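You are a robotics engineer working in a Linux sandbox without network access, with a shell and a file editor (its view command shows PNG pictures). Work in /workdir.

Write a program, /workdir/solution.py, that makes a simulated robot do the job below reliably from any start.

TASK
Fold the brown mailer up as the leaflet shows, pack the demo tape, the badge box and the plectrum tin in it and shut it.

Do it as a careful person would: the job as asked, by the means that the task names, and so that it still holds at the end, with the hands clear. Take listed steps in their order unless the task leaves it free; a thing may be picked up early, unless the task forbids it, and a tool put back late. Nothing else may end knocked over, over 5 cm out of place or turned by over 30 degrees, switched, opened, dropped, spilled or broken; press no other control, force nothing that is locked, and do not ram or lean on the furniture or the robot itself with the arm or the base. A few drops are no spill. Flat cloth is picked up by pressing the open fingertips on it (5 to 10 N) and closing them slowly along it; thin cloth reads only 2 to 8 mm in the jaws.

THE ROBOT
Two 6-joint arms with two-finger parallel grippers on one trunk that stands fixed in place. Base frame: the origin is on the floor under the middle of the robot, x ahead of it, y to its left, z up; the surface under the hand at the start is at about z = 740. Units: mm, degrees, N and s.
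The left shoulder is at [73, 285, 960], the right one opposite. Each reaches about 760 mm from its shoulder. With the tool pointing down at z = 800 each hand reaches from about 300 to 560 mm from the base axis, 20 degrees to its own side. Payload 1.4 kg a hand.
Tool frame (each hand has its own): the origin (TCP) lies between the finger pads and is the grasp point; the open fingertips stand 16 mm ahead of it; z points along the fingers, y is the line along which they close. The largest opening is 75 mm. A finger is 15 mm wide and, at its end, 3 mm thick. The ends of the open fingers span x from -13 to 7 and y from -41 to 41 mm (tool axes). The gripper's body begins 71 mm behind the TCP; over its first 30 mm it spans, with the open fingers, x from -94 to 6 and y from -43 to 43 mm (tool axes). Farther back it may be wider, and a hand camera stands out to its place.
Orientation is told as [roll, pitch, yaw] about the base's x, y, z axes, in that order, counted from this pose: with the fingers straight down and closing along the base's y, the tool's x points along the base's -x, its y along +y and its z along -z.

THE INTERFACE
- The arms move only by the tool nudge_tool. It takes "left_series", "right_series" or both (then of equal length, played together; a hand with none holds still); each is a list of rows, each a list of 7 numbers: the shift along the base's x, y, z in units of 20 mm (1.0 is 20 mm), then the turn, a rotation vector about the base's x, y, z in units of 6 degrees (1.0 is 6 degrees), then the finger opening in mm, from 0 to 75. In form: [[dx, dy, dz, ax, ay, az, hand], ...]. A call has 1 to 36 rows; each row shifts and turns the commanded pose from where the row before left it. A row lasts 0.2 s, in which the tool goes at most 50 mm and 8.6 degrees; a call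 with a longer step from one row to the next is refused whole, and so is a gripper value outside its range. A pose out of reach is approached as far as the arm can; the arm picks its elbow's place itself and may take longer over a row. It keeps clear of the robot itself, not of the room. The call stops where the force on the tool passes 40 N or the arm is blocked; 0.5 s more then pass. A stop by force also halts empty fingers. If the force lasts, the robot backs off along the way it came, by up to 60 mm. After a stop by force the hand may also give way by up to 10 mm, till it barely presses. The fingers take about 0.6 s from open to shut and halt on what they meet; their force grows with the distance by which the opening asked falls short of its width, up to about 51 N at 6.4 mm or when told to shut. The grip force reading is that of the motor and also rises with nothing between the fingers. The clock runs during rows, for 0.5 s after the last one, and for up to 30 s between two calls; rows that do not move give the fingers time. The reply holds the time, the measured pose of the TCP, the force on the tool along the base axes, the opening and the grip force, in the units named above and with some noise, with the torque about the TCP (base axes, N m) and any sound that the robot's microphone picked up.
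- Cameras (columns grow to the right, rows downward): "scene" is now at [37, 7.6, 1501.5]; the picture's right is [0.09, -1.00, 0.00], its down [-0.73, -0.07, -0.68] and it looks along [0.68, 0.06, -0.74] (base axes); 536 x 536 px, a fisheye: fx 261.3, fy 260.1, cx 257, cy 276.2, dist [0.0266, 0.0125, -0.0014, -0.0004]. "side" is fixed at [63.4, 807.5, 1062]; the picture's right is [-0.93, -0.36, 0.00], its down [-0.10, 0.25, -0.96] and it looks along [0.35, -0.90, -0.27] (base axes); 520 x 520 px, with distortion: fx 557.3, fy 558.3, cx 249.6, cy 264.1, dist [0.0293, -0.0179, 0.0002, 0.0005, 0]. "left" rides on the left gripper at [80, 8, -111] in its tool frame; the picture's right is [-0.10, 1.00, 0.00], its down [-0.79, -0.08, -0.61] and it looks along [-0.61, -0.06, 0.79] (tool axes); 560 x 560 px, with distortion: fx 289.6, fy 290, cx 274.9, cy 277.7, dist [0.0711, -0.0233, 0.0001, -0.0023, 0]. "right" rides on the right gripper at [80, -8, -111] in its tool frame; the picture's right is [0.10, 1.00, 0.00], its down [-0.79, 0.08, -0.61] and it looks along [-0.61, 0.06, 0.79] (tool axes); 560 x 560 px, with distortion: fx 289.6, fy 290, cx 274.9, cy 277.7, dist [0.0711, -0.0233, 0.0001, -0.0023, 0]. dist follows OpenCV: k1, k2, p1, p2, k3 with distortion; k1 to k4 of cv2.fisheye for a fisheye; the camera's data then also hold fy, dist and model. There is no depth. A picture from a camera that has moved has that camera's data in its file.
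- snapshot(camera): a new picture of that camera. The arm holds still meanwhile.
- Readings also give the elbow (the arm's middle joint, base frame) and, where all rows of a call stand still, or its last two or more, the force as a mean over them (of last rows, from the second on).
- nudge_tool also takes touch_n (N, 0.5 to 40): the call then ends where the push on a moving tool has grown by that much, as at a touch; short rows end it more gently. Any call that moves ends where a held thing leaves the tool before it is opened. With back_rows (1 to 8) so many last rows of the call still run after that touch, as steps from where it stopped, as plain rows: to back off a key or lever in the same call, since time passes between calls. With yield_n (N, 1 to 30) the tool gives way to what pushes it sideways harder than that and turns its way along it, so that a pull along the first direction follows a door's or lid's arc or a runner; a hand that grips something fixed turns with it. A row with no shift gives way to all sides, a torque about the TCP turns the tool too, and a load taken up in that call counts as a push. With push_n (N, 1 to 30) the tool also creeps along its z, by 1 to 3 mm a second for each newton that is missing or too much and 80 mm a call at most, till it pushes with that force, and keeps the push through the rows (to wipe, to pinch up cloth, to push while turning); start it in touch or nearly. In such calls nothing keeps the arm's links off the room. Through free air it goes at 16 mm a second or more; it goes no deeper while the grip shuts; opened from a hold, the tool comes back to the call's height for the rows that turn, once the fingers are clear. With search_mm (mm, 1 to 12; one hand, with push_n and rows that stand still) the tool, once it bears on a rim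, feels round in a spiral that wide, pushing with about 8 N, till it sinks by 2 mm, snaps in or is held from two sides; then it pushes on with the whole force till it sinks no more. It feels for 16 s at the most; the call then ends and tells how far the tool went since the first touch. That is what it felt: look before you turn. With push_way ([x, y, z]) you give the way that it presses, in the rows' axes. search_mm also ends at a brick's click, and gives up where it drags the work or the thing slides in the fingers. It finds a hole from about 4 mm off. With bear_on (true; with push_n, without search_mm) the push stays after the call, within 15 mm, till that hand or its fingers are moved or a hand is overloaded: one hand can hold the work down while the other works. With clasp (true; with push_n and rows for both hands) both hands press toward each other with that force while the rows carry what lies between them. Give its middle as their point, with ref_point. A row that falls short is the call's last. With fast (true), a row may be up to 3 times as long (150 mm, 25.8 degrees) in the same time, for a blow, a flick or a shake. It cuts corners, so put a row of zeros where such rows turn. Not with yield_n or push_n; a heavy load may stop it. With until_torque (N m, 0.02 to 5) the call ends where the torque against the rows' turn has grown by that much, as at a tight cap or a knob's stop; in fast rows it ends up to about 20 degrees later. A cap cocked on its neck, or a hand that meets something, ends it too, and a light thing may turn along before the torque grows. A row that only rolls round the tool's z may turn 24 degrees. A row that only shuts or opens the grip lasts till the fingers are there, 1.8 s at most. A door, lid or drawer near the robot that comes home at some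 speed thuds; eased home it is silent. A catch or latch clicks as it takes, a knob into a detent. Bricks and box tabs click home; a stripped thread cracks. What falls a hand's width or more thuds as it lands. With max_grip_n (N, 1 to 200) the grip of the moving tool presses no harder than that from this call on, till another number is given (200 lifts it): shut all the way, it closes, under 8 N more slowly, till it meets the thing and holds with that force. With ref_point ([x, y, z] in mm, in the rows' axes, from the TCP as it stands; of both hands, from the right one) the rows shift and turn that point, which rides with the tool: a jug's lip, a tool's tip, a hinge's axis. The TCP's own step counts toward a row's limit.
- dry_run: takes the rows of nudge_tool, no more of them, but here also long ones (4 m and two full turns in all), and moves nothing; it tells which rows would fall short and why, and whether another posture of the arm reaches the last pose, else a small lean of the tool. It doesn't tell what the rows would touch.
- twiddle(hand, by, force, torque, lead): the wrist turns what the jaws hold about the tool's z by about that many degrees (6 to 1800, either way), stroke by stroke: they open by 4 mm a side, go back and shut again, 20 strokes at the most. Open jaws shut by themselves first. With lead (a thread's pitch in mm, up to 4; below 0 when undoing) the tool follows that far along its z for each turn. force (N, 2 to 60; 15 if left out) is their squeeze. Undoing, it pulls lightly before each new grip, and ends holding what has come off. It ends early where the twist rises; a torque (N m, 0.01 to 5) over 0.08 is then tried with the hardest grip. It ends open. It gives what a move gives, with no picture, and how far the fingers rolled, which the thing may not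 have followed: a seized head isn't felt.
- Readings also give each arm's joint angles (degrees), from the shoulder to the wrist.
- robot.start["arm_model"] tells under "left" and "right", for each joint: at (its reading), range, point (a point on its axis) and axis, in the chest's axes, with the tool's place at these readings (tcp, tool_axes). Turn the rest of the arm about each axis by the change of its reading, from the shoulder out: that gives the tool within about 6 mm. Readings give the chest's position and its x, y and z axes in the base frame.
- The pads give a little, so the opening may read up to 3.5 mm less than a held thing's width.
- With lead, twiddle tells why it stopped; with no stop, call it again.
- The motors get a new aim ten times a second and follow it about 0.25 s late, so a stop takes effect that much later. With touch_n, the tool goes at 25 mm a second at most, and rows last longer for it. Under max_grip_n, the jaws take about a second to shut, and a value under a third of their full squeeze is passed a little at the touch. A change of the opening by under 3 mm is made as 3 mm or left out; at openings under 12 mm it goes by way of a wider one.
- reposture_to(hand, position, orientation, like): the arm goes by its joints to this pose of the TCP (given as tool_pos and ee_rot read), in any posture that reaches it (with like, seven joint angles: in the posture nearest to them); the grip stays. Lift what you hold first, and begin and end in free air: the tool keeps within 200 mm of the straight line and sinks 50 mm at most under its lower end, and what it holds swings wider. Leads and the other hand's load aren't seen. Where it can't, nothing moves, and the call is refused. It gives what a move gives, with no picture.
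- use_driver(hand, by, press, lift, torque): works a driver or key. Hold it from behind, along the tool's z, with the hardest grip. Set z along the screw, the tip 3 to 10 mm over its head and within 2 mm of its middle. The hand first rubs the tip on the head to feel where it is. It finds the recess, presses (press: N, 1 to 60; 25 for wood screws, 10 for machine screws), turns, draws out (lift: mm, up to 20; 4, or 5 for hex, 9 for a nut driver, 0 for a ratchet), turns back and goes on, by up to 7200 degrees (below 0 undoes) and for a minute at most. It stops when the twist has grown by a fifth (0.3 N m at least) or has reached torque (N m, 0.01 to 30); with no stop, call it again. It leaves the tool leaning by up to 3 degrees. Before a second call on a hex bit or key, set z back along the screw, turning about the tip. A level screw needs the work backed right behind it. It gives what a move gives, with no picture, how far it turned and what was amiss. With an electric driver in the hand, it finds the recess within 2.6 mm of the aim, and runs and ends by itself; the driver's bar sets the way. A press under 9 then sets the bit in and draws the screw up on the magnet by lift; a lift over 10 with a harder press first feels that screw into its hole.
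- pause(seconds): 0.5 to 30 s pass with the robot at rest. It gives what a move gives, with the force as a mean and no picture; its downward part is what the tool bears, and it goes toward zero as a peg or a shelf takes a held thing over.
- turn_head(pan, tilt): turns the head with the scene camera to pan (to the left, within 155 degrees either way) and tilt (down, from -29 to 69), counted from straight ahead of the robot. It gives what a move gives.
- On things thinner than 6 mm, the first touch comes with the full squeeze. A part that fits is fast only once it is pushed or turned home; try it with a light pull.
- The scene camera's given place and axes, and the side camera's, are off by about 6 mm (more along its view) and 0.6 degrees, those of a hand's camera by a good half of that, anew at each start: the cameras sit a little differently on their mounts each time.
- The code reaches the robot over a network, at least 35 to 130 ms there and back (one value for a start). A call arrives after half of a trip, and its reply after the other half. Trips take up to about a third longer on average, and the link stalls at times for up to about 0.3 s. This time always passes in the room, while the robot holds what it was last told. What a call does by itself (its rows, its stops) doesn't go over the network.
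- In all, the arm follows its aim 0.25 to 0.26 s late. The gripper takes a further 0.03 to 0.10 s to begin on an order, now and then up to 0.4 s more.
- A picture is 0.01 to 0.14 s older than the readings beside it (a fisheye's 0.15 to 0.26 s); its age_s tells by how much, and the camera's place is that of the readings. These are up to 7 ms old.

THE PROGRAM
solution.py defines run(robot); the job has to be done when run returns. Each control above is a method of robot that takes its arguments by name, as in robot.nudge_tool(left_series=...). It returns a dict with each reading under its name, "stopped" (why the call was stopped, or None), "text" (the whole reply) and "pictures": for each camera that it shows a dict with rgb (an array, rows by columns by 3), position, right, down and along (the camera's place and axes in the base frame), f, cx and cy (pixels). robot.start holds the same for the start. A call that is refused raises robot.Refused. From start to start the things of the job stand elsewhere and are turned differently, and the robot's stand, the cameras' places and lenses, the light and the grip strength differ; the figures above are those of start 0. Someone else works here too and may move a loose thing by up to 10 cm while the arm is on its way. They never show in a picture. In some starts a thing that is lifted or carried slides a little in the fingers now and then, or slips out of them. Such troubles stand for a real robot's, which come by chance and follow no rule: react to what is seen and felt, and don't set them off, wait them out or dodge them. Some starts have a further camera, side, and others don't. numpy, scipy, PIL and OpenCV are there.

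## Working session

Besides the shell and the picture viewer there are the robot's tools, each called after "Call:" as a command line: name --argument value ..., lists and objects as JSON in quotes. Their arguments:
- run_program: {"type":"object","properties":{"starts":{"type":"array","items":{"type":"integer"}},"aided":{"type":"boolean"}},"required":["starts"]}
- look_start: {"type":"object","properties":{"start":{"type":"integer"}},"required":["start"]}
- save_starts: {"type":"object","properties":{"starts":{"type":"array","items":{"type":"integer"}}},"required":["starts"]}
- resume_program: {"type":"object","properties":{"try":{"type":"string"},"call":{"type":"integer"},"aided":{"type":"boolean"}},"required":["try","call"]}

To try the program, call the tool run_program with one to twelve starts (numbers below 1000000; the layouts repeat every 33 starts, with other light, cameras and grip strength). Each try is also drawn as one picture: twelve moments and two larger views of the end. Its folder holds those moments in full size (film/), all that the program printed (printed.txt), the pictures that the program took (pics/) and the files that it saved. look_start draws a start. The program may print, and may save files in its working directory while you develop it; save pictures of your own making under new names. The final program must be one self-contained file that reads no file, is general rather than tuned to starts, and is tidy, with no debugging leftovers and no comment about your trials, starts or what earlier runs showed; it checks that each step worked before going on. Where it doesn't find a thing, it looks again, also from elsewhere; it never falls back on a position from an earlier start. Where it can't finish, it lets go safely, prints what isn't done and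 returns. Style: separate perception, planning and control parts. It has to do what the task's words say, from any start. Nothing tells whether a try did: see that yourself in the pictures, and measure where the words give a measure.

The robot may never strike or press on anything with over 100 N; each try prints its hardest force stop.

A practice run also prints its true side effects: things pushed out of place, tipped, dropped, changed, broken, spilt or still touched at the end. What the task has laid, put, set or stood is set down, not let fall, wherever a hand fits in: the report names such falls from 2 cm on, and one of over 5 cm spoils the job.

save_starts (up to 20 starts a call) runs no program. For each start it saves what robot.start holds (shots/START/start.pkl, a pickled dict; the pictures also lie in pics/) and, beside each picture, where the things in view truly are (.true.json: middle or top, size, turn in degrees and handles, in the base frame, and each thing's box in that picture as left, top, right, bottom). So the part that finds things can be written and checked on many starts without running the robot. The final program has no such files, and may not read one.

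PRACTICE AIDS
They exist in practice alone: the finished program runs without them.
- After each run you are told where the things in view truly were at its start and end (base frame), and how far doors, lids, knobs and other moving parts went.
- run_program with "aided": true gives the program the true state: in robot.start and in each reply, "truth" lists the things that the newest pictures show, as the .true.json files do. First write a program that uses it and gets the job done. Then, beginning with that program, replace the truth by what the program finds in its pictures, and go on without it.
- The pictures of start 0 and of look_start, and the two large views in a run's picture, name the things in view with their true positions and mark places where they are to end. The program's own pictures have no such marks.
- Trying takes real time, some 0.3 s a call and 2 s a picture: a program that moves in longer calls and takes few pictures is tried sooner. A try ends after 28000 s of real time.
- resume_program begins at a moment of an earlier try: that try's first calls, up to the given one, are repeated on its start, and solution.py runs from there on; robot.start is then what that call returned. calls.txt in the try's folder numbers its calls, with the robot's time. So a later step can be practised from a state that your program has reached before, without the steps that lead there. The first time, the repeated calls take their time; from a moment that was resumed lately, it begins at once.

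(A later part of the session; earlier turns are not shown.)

```bash
cd /workdir; ls; cat mk.sh; wc -l src/*.py; cat src/e_job.py
```

```text
__pycache__
dev
last.sh
lg.sh
log.txt
mk.sh
pics
runs
shots
show.sh
sm.sh
solution.py
src
start0
tmp
tools
# usage: sh mk.sh [FIX=True STOP=None RESUME=None ...]   |   sh mk.sh final
cd /workdir; cat src/[a-e]_*.py > solution.py
if [ "$1" != final ]; then cat dev/hook.py >> solution.py; printf 'FIX=True\nSTOP=None\nRESUME=None\n' >> solution.py; for a in "$@"; do echo "$a" >> solution.py; done; fi
python3 -m py_compile solution.py; wc -l solution.py
   300 src/a_geometry.py
   553 src/b_see.py
   778 src/c_plan.py
   210 src/d_control.py
   541 src/e_job.py
  2382 total


# ======================================================================================
# The job: each step is tried, looked at and, if need be, tried again
# ======================================================================================


class Job:
    TRIES = 4

    def __init__(self, robot):
        self.body = Body(robot)
        self.arms = self.body.arms
        self.mailer, self.items, self.side = None, {}, 1
        self.outcomes, self.locked = [], set()

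    def steps(self):
        walls = {-1: 'left', 1: 'right'}
        return [('find the mailer', self.find_bearings),
                ('make room for it', self.make_room),
                ('fold the front wall', self.fold_front),
                ('fold the back wall', self.fold_back),
                *((f'turn the {name} ears in', partial(self.fold_ears, s)) for s, name in reversed(walls.items())),
                *((f'roll the {name} wall', partial(self.fold_side, s)) for s, name in walls.items()),
                *((f'pack the {name}', partial(self.pack, name)) for name in BERTHS),
                *((f'fold the {name} wing', partial(self.fold_wing, s)) for s, name in walls.items()),
                ('fold the tuck flap', self.fold_flap),
                ('shut the lid', self.shut)]

    # Moving about

    def play(self, hand, *phases, **options):
        for ways in phases:
            self.body.move({hand: ways}, **options)

    def room(self, hand, but=None):
        mailers = [self.mailer, *self.outcomes] if self.mailer else []
        items = [item for name, item in self.items.items() if name != but]
        return Room(mailers, items, self.arms[OTHER[hand]].balls())

    def routed(self, hand, ways):
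        """These ways, with a route through free air to the first of them."""
        return self.room(hand).route(hand, self.arms[hand].here(), ways[0]) + ways[1:]

    def visit(self, hand, ways, **options):
        self.play(hand, self.routed(hand, ways), **options)

    def pose_both(self, pose):
        self.body.move({hand: self.routed(hand, [pose(hand)]) for hand in SIDE})
        self.body.get_in_step()

    def bear_down(self, hand, ways):
        """Play ways that end in a lasting push. Where the robot takes that for being blocked, push less."""
        self.play(hand, ways[:-1], settle=0)
        for share in (1, 0.82, 0.66):
            with suppress(Trouble):
                return self.play(hand, [ways[-1].but(force=share * ways[-1].force)])
        raise Trouble(f'the {hand} hand cannot bear down')

    def expect_grip(self, hand, least, what):
        if self.arms[hand].width < least:
            raise Trouble(f'the {hand} hand has no hold of the {what}')

    def pinch(self, hand, way, what, opening=50):
        self.visit(hand, [way.back(60, opening=opening), way.but(step=15)])
        self.play(hand, [way.but(opening=0, rows=1)], settle=2)
        self.expect_grip(hand, 1.2, what)

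    def let_go(self, hand, opening=50):
        here = self.arms[hand].here()
        self.play(hand, [here.but(rows=2), here.but(opening=opening, rows=3), here.back(60, opening=opening)], settle=0)

    def lift_off(self, hand):
        here = self.arms[hand].here()
        self.play(hand, [here.but(rows=2), here.raised(850)], settle=0)

    def back_out(self):
        """Free both hands from whatever they were at."""
        for hand, arm in self.arms.items():
            if self.room(hand).clearance(hand, arm.here(), arm.width) > 25:
                continue
            here = arm.here().but(opening=min(arm.width + 25, 75) if arm.width > 0.8 else 0)
            for out in (here.back(60), here.back(25).but(50 * UP), here.but(60 * UP)):
                with suppress(Trouble):
                    self.play(hand, [here.but(rows=4), out.but(step=12)], max_grip_n=200)
                    break

    # Looking

    def survey(self, ranges=None):
        """Stand back and read the mailer's place, and the creases in ranges, from three sides."""
        self.pose_both(watching)
        guesses = [guess.bent({'base': 0}) for guess in (*self.outcomes, self.mailer)]
        guesses += [guess.fallen_back() for guess in guesses if guess.angles['back'] > 45]
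        fit = read_mailer(guesses, [self.body.view(name) for name in ('scene', *SIDE)], ranges or {})
        if fit.share < FAIR_FIT:
            self.pose_both(stowed)
            fit = read_mailer(guesses, [self.body.view('scene')], ranges or {})
        if fit.share < FAIR_FIT:
            raise Trouble('the mailer cannot be made out')
        self.mailer, self.outcomes = fit.mailer, []

    def glance(self, *hands):
        """Check the mailer's place while the hands are at work on it."""
        fit = read_mailer([self.mailer], [self.body.view(name) for name in ('scene', *hands)], {})
        if fit.share >= GOOD_FIT:
            distance, turn = offset_from(fit.mailer, (*self.mailer.pos[:2], self.mailer.yaw))
            self.mailer = self.mailer.placed(*fit.mailer.pos[:2], fit.mailer.yaw)
            if distance > 20 or turn > 10:
                raise Trouble('the mailer has moved')

    def locate(self, name):
        """Find a thing on the table: with the head's camera, else with the hands' from several places."""
        self.pose_both(stowed)
        item = find_item(self.body.view('scene'), name)
        own = BERTHS[name].hand
        for hand, pose in ((hand, pose) for hand in (own, OTHER[own]) for pose in searching(hand)):
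            if item:
                break
            self.body.move({h: self.routed(h, [pose if h == hand else stowed(h)]) for h in SIDE})
            item = find_item(self.body.view(hand), name)
        if not item:
            raise Trouble(f'the {name} is not to be seen')
        self.items[name] = item

    def find_blank(self):
        self.pose_both(stowed)
        scene = self.body.view('scene')
        rough, _ = find_mailer(scene, Mailer(400, 0, 0), range(0, 360, 4), 1000)
        fit = fit_outline(rough, [scene], [(8, 0.6)], (30, 6))
        return scene, fit.mailer if fit.share >= FAIR_FIT else None

    def find_bearings(self):
        """Find the flat blank, and use it as a chart to learn where the hands and the cameras truly are."""
        self.body.call('turn_head', pan=0, tilt=62)
        (scene, blank), shots = self.find_blank(), []
        for attempt in range(self.TRIES):
            if blank is None:
                self.body.call('turn_head', pan=0, tilt=58 - 3 * attempt)
                scene, blank = self.find_blank()
                continue
            self.mailer = blank
            self.items = {name: item for name in SIZES if (item := find_item(scene, name))}
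            for hand, arm in self.arms.items():
                for view in calibration_views(hand, blank.pos, 13, attempt):
                    self.visit(hand, [view])
                    shots.append(arm.shot(self.body.camera(hand)))
                self.visit(hand, [stowed(hand)])
            scene, blank = self.find_blank()
            if blank is None or max(offset_from(blank, (*self.mailer.pos[:2], self.mailer.yaw))) > 2:
                shots = []
                continue
            errors, exact, count = calibrate(blank, shots)
            if count >= 6:
                break
        else:
            raise Trouble('the flat blank cannot be made out')
        head = locate_camera(scene, exact).cameras[0]
        self.mailer, self.body.head_pose, self.body.table_edge = exact, (head.pos, head.R), near_edge(head)
        for hand, arm in self.arms.items():
            self.body.tints[hand] = np.median([shot.camera.tint for shot in shots if shot.hand == hand], 0)
            ARM_ERRORS[hand] = errors[hand]
            arm.rebase()

    # Trying

    def goes_well(self, action):
        """Do something; at a trouble, free the hands."""
        try:
            action()
        except Trouble as trouble:
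            print(f'Starting over: {trouble}.')
            self.back_out()
            return False
        return True

    def achieve(self, done, attempt, look, tries=TRIES):
        """Make attempts, and look after each, till a thing is done."""
        for _ in range(tries):
            if done():
                return
            self.goes_well(attempt)
            if not self.goes_well(look):
                look()
        if not done():
            raise Trouble(f'it did not work in {tries} attempts')

    def achieve_fold(self, attempt, ranges, least, prepare):
        """Fold till the first crease in ranges rests at the least angle or more."""
        def prepared_attempt():
            prepare()
            attempt()
        crease = next(iter(ranges))
        self.achieve(lambda: self.mailer.angles[crease] >= least, prepared_attempt, lambda: self.survey(ranges))

    def expect(self, *shapes):
        """Note the angles that the mailer may have after the stroke that now begins."""
        self.outcomes = [self.mailer.bent(angles) for angles in shapes]

    def is_at(self, station, distance, turn):
        return np.less((*offset_from(self.mailer, station), -self.mailer.angles['base']), (distance, turn, 8)).all()

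    # The things to pack

    def close_in(self, plan):
        """Look at a thing from ever closer. Returns the plan for where it truly stands, or None if it has moved."""
        def seen_after(ways):
            self.play(hand, ways)
            return find_item(self.body.view(hand), name, near=plan.item.foot)

        hand, name = plan.hand, plan.item.name
        for closer in (False, True):
            far, near = plan.looks
            seen = seen_after([near]) or seen_after([far]) if closer else seen_after(self.routed(hand, [far]))
            if seen is None:
                raise Trouble(f'the {name} is not where it was')
            self.items[name], turn = seen, wrap(seen.yaw - plan.item.yaw, 180)
            if np.linalg.norm(seen.foot - plan.item.foot) > 15 or abs(turn) > 15:
                self.play(hand, [far], settle=0)
                return None
            plan = plan.from_place(replace(seen, yaw=plan.item.yaw + turn))
        return plan

    def pick_up(self, name, plan_for):
        """Take a thing, and return the plan that it is held for."""
        for _ in range(self.TRIES):
            plan = plan_for(self.items[name])
            if plan is None:
                raise Trouble(f'there is no way to take the {name} where it stands')
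            if plan := self.close_in(plan):
                break
        else:
            raise Trouble(f'the {name} keeps moving')
        self.play(plan.hand, plan.take, settle=2)
        if self.arms[plan.hand].finger()[2] > plan.grip.p[2] + 8:
            raise Trouble(f'the fingers have landed on the {name}')
        self.play(plan.hand, [plan.grip.but(opening=min(plan.width + 14, 75), rows=3)], settle=0)
        self.play(plan.hand, [plan.grip.but(opening=0, rows=1)], settle=9, max_grip_n=25)
        self.expect_grip(plan.hand, plan.width - 6, name)
        return plan

    def carry(self, name, plan_for):
        plan = self.pick_up(name, plan_for)
        arm = self.arms[plan.hand]
        least = arm.width - 6
        try:
            for ways in (plan.lift, plan.track, plan.lower):
                self.play(plan.hand, ways, carrying=True)
                self.expect_grip(plan.hand, least, name)
        except Trouble:
            if arm.width > least:
                self.play(plan.hand, plan.way_back(arm.here()), carrying=True)
            raise
        self.items[name] = plan.goal
        self.play(plan.hand, plan.leave, max_grip_n=200)
        return plan

    def park(self, name, swept):
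        """Bring a thing to where it is out of the way and handy for packing."""
        def parked():
            item = self.items[name]
            return out_of_the_way(item, swept) and plan_packing(item, Mailer(*WallHold.STATION))

        def plan_for(item):
            others = [other for other in self.items.values() if other.name != name]
            room = self.room(BERTHS[name].hand, but=name)
            return (plan_parking(item, parking_spots(item, others, swept), room)
                    or plan_parking(item, stopovers(item, others), room))

        def attempt():
            item = self.items[name]
            if name != TAPE and item.foot[0] < 220 and not plan_for(item):
                self.visit(BERTHS[name].hand, drawing_out(item))
            else:
                self.carry(name, plan_for)

        self.achieve(parked, attempt, lambda: self.locate(name), 8)

    def make_room(self):
        self.side = 1 if abs(wrap(self.mailer.yaw)) <= 90 else -1
        for name in BERTHS:
            self.locate(name)
        path = [slid(self.mailer, flat_station(self.side), share) for share in np.linspace(0, 1, 9)]
        swept = np.vstack([mailer_points(blank) for blank in path])
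        for name in sorted(BERTHS, key=lambda name: -abs(self.items[name].foot[1])):
            self.park(name, swept)
        self.survey()

    def pack(self, name):
        def packed():
            return (abs(self.mailer.local(self.items[name].foot)[:2]) < (80, 52)).all()

        def attempt():
            self.park(name, mailer_points(self.mailer))
            self.bring_box(WallHold.STATION)
            plan = self.carry(name, lambda item: plan_packing(item, self.mailer))
            self.play(plan.hand, plan.exit, settle=0)

        def look():
            self.survey()
            self.visit('right', [peering(self.mailer)])
            inside = seen_in_box(self.body.view('right'), name, self.mailer)
            self.visit('right', [watching('right')], settle=0)
            if inside:
                self.items[name] = BERTHS[name].item(name, self.mailer)
            else:
                self.locate(name)

        self.achieve(packed, attempt, look, 8)

    # The mailer

    def bring_blank(self):
        def shove():
            stroke = Shove(self.mailer, station, self.body.table_edge)
            self.body.move({hand: self.routed(hand, ways) for hand, ways in stroke.approach.items()})
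            for ways, result in stroke.stages:
                self.outcomes = [result]
                self.body.move(ways, settle=0)
                lags = {hand: (ways[hand][-1].p - arm.finger()) * (1, 1, 0) for hand, arm in self.arms.items()}
                if max(map(np.linalg.norm, lags.values())) > 45:
                    break
            if further := stroke.catch_up(ways, lags):
                self.body.move(further)
            self.body.move({hand: stroke.leave(arm.here()) for hand, arm in self.arms.items()})

        station = flat_station(self.side)
        self.achieve(lambda: self.is_at(station, 22, 8), shove, self.survey, 14)

    def bring_box(self, station, distance=12, turn=4):
        def drag():
            stroke = Drag(self.mailer, station)
            self.visit(OTHER[stroke.hand], [stowed(OTHER[stroke.hand])], settle=0)
            self.pinch(stroke.hand, stroke.grip, 'front wall')
            self.outcomes = [stroke.result]
            self.play(stroke.hand, stroke.track, settle=2)
            self.mailer = stroke.result
            self.let_go(stroke.hand)

        self.achieve(lambda: self.is_at(station, distance, turn), drag, self.survey, 6)

    def fold_front(self):
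        def attempt():
            hand, holder = HAND_AT[self.side], HAND_AT[-self.side]
            self.bear_down(holder, self.routed(holder, FrontFold(self.mailer, self.side).hold))
            self.glance(holder, hand)
            stroke = FrontFold(self.mailer, self.side, next(forces))
            self.visit(hand, stroke.approach, settle=0)
            for _ in range(6 if self.mailer.angles['front'] < 15 else 0):
                self.play(hand, stroke.catch)
                self.play(hand, stroke.lift, settle=0)
                caught = stroke.edge_caught(self.arms[hand].finger(stroke.lift[-1].pad))
                self.play(hand, stroke.lower if caught else stroke.start_over, settle=0)
                if caught:
                    break
            self.expect({'front': 89, **dict.fromkeys(ears, -25)})
            self.play(hand, *stroke.fold)
            self.body.wait(3)
            self.play(hand, stroke.leave)
            self.lift_off(holder)

        forces, ears = iter((19, 21, 24, 24)), {('front ear', s): (-48, 12) for s in BOX_SIDES}
        self.achieve_fold(attempt, {'front': (0, 108), **ears}, 80, self.bring_blank)

    def fold_back(self):
        def attempt():
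            hand, holder = HAND_AT[-self.side], HAND_AT[self.side]
            self.pinch(holder, BackFold(self.mailer, self.side).anchor, 'front wall')
            self.mailer = self.mailer.placed(*BackFold.station(self.side))
            stroke = BackFold(self.mailer, self.side)
            self.body.move({holder: stroke.tip_up, hand: self.routed(hand, stroke.approach)})
            self.play(hand, stroke.scoop)
            self.play(holder, stroke.set_down, settle=0)
            self.bear_down(holder, self.routed(holder, stroke.hold))
            self.glance(holder)
            stroke = BackFold(self.mailer, self.side)
            self.expect({'back': 76, 'lid': -44, **{('back ear', s): -8 for s in BOX_SIDES}})
            self.play(hand, stroke.take, settle=2)
            self.expect_grip(hand, 1.2, 'lid')
            self.play(hand, *stroke.fold)
            self.lift_off(holder)
            self.visit(holder, [watching(holder)], settle=0)
            self.play(hand, *stroke.overfold)
            self.body.wait(4)
            self.play(hand, stroke.ease)
            self.let_go(hand)

        self.achieve_fold(attempt, {'back': (0, 96), 'lid': (-72, 24)}, 62,
                          lambda: self.bring_box(BackFold.station(self.side), 80, 30))

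    def fold_ears(self, side):
        def attempt():
            hand, holder = HAND_AT[side], HAND_AT[-side]
            self.bear_down(holder, self.routed(holder, EarFold(self.mailer, 'front', side).hold))
            self.glance(hand)
            todo = [wall for wall in ('front', 'back') if self.mailer.angles[wall + ' ear', side] < 72]
            self.expect(dict.fromkeys(ranges, 89))
            for wall in todo:
                stroke = EarFold(self.mailer, wall, side)
                self.visit(hand, stroke.approach)
                self.play(hand, stroke.take, settle=2)
                self.expect_grip(hand, 1.2, wall + ' ear')
                self.play(hand, stroke.fold)
                self.body.wait(3)
                self.play(hand, stroke.ease)
                self.play(hand, stroke.leave, settle=0)
            self.lift_off(holder)

        def prepared_attempt():
            self.bring_box(box_station(370))
            attempt()

        ranges = {('front ear', side): (-36, 108), ('back ear', side): (-12, 108)}
        self.achieve(lambda: min(self.mailer.angles[ear] for ear in ranges) >= 72, prepared_attempt,
                     lambda: self.survey(ranges))

    def seat_tabs(self, hand, stroke, opening):
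        """Squeeze a rolled wall, ease the grip toward an opening and push. Returns the count of clicks so far."""
        self.play(hand, stroke.squeeze, settle=2, max_grip_n=200)
        tight = self.arms[hand].width
        self.play(hand, stroke.ease(opening), max_grip_n=6)
        if self.arms[hand].width > tight + 0.35:
            self.play(hand, *stroke.push_home(opening))
        return self.body.clicks

    def fold_side(self, side):
        def attempt():
            hand, holder = HAND_AT[side], HAND_AT[-side]
            self.bring_box(box_station(385))
            stroke = SideFold(self.mailer, side)
            self.pinch(holder, stroke.anchor, 'far side', 40)
            self.body.move({holder: stroke.tip_up, hand: self.routed(hand, stroke.approach)})
            self.play(hand, stroke.scoop)
            self.play(holder, stroke.set_down, settle=0)
            self.mailer = self.mailer.bent({'back': 88})
            self.glance(holder)
            stroke = SideFold(self.mailer, side)
            self.expect({**dict.fromkeys(ranges, 90), 'front': 88}, dict(zip(ranges, (50, 50, 65))))
            self.play(hand, *stroke.fold)
            if not stroke.dipped(self.arms[hand].finger(stroke.pad)):
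                raise Trouble('the inner wall does not go into the box')
            self.play(hand, stroke.gather, settle=0)
            if any(self.seat_tabs(hand, stroke, opening) > clicks for opening in (0, 12, 0, 12, 0)):
                self.locked.add(side)
            self.play(hand, stroke.leave, settle=0, max_grip_n=200)
            self.visit(hand, [watching(hand)], settle=0)
            self.let_go(holder, 35)

        clicks = self.body.clicks
        ranges = {('outer', side): (0, 96), ('top', side): (0, 96), ('inner', side): (0, 120)}
        self.achieve(lambda: side in self.locked and self.mailer.angles['outer', side] > 75, attempt,
                     lambda: self.survey({**ranges, 'back': (66, 96)}))

    @contextmanager
    def wall_held(self, side, as_stop=False):
        hand, hold = HAND_AT[side], WallHold(self.mailer, side, as_stop)
        self.visit(hand, hold.approach)
        self.play(hand, hold.take)
        self.expect_grip(hand, 5, 'side wall')
        self.mailer = hold.result
        self.bear_down(hand, hold.hold)
        self.glance(OTHER[hand])
        yield
        self.play(hand, hold.leave, settle=0)

    def raise_lid(self, side):
        def attempt():
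            with self.wall_held(-side):
                stroke = LidLift(self.mailer, side, next(tops))
                self.expect({'lid': -2})
                self.visit(HAND_AT[side], stroke.approach)
                self.play(HAND_AT[side], stroke.push)
                self.body.wait(2)
                self.play(HAND_AT[side], stroke.leave)

        tops = iter((17, 23, 29, 29))
        self.achieve_fold(attempt, {'lid': (-60, 24)}, -14, lambda: self.bring_box(WallHold.STATION, 25, 8))

    def fold_wing(self, side):
        def attempt():
            with self.wall_held(-side, as_stop=True):
                stroke = WingFold(self.mailer, side)
                self.expect({('wing', side): 92})
                self.visit(HAND_AT[side], stroke.approach)
                self.play(HAND_AT[side], *stroke.fold)
                self.body.wait(3)
                self.play(HAND_AT[side], stroke.leave)

        self.achieve_fold(attempt, {('wing', side): (-12, 108), 'lid': (-42, 30)}, 80, lambda: self.raise_lid(side))

    def fold_flap(self):
        def attempt():
            with self.wall_held(-1):
                stroke = FlapFold(self.mailer, 1)
                self.expect({'flap': 60})
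                self.visit(HAND_AT[1], stroke.approach)
                self.play(HAND_AT[1], stroke.take, settle=2)
                self.expect_grip(HAND_AT[1], 1.2, 'tuck flap')
                self.play(HAND_AT[1], *stroke.fold)
                self.body.wait(2)
                self.play(HAND_AT[1], stroke.ease)
                self.let_go(HAND_AT[1], 40)

        self.achieve_fold(attempt, {'flap': (0, 96), 'lid': (-42, 30)}, 42,
                          lambda: self.bring_box(WallHold.STATION, 25, 8))

    def shut(self):
        def attempt():
            hand, holder = HAND_AT[1], HAND_AT[-1]
            self.bear_down(holder, self.routed(holder, Closing(self.mailer, 1).hold))
            self.glance(hand)
            stroke = Closing(self.mailer, 1)
            self.expect({'lid': 90, 'flap': 92}, {'lid': 45, 'flap': 70})
            self.visit(hand, stroke.approach)
            self.play(hand, *stroke.swing, *stroke.tuck)
            self.body.move({hand: stroke.spread, holder: stroke.unhold})
            self.play(hand, *stroke.press, settle=2)
            self.play(hand, stroke.leave)
            self.body.wait(3)

        self.achieve_fold(attempt, {'lid': (-24, 90), 'flap': (30, 108)}, 84,
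                          lambda: self.bring_box(WallHold.STATION, 15, 6))

    def stand_clear(self):
        with suppress(Trouble):
            self.back_out()
            self.pose_both(stowed)


def run(robot):
    job = Job(robot)
    steps = job.steps()
    try:
        while steps:
            steps[0][1]()
            steps.pop(0)
    except Trouble as trouble:
        print(f'Giving up: {trouble}. Not done:', '; '.join(name for name, _ in steps) + '.')
    else:
        print('The mailer is folded, packed and shut.')
    job.stand_clear()
```

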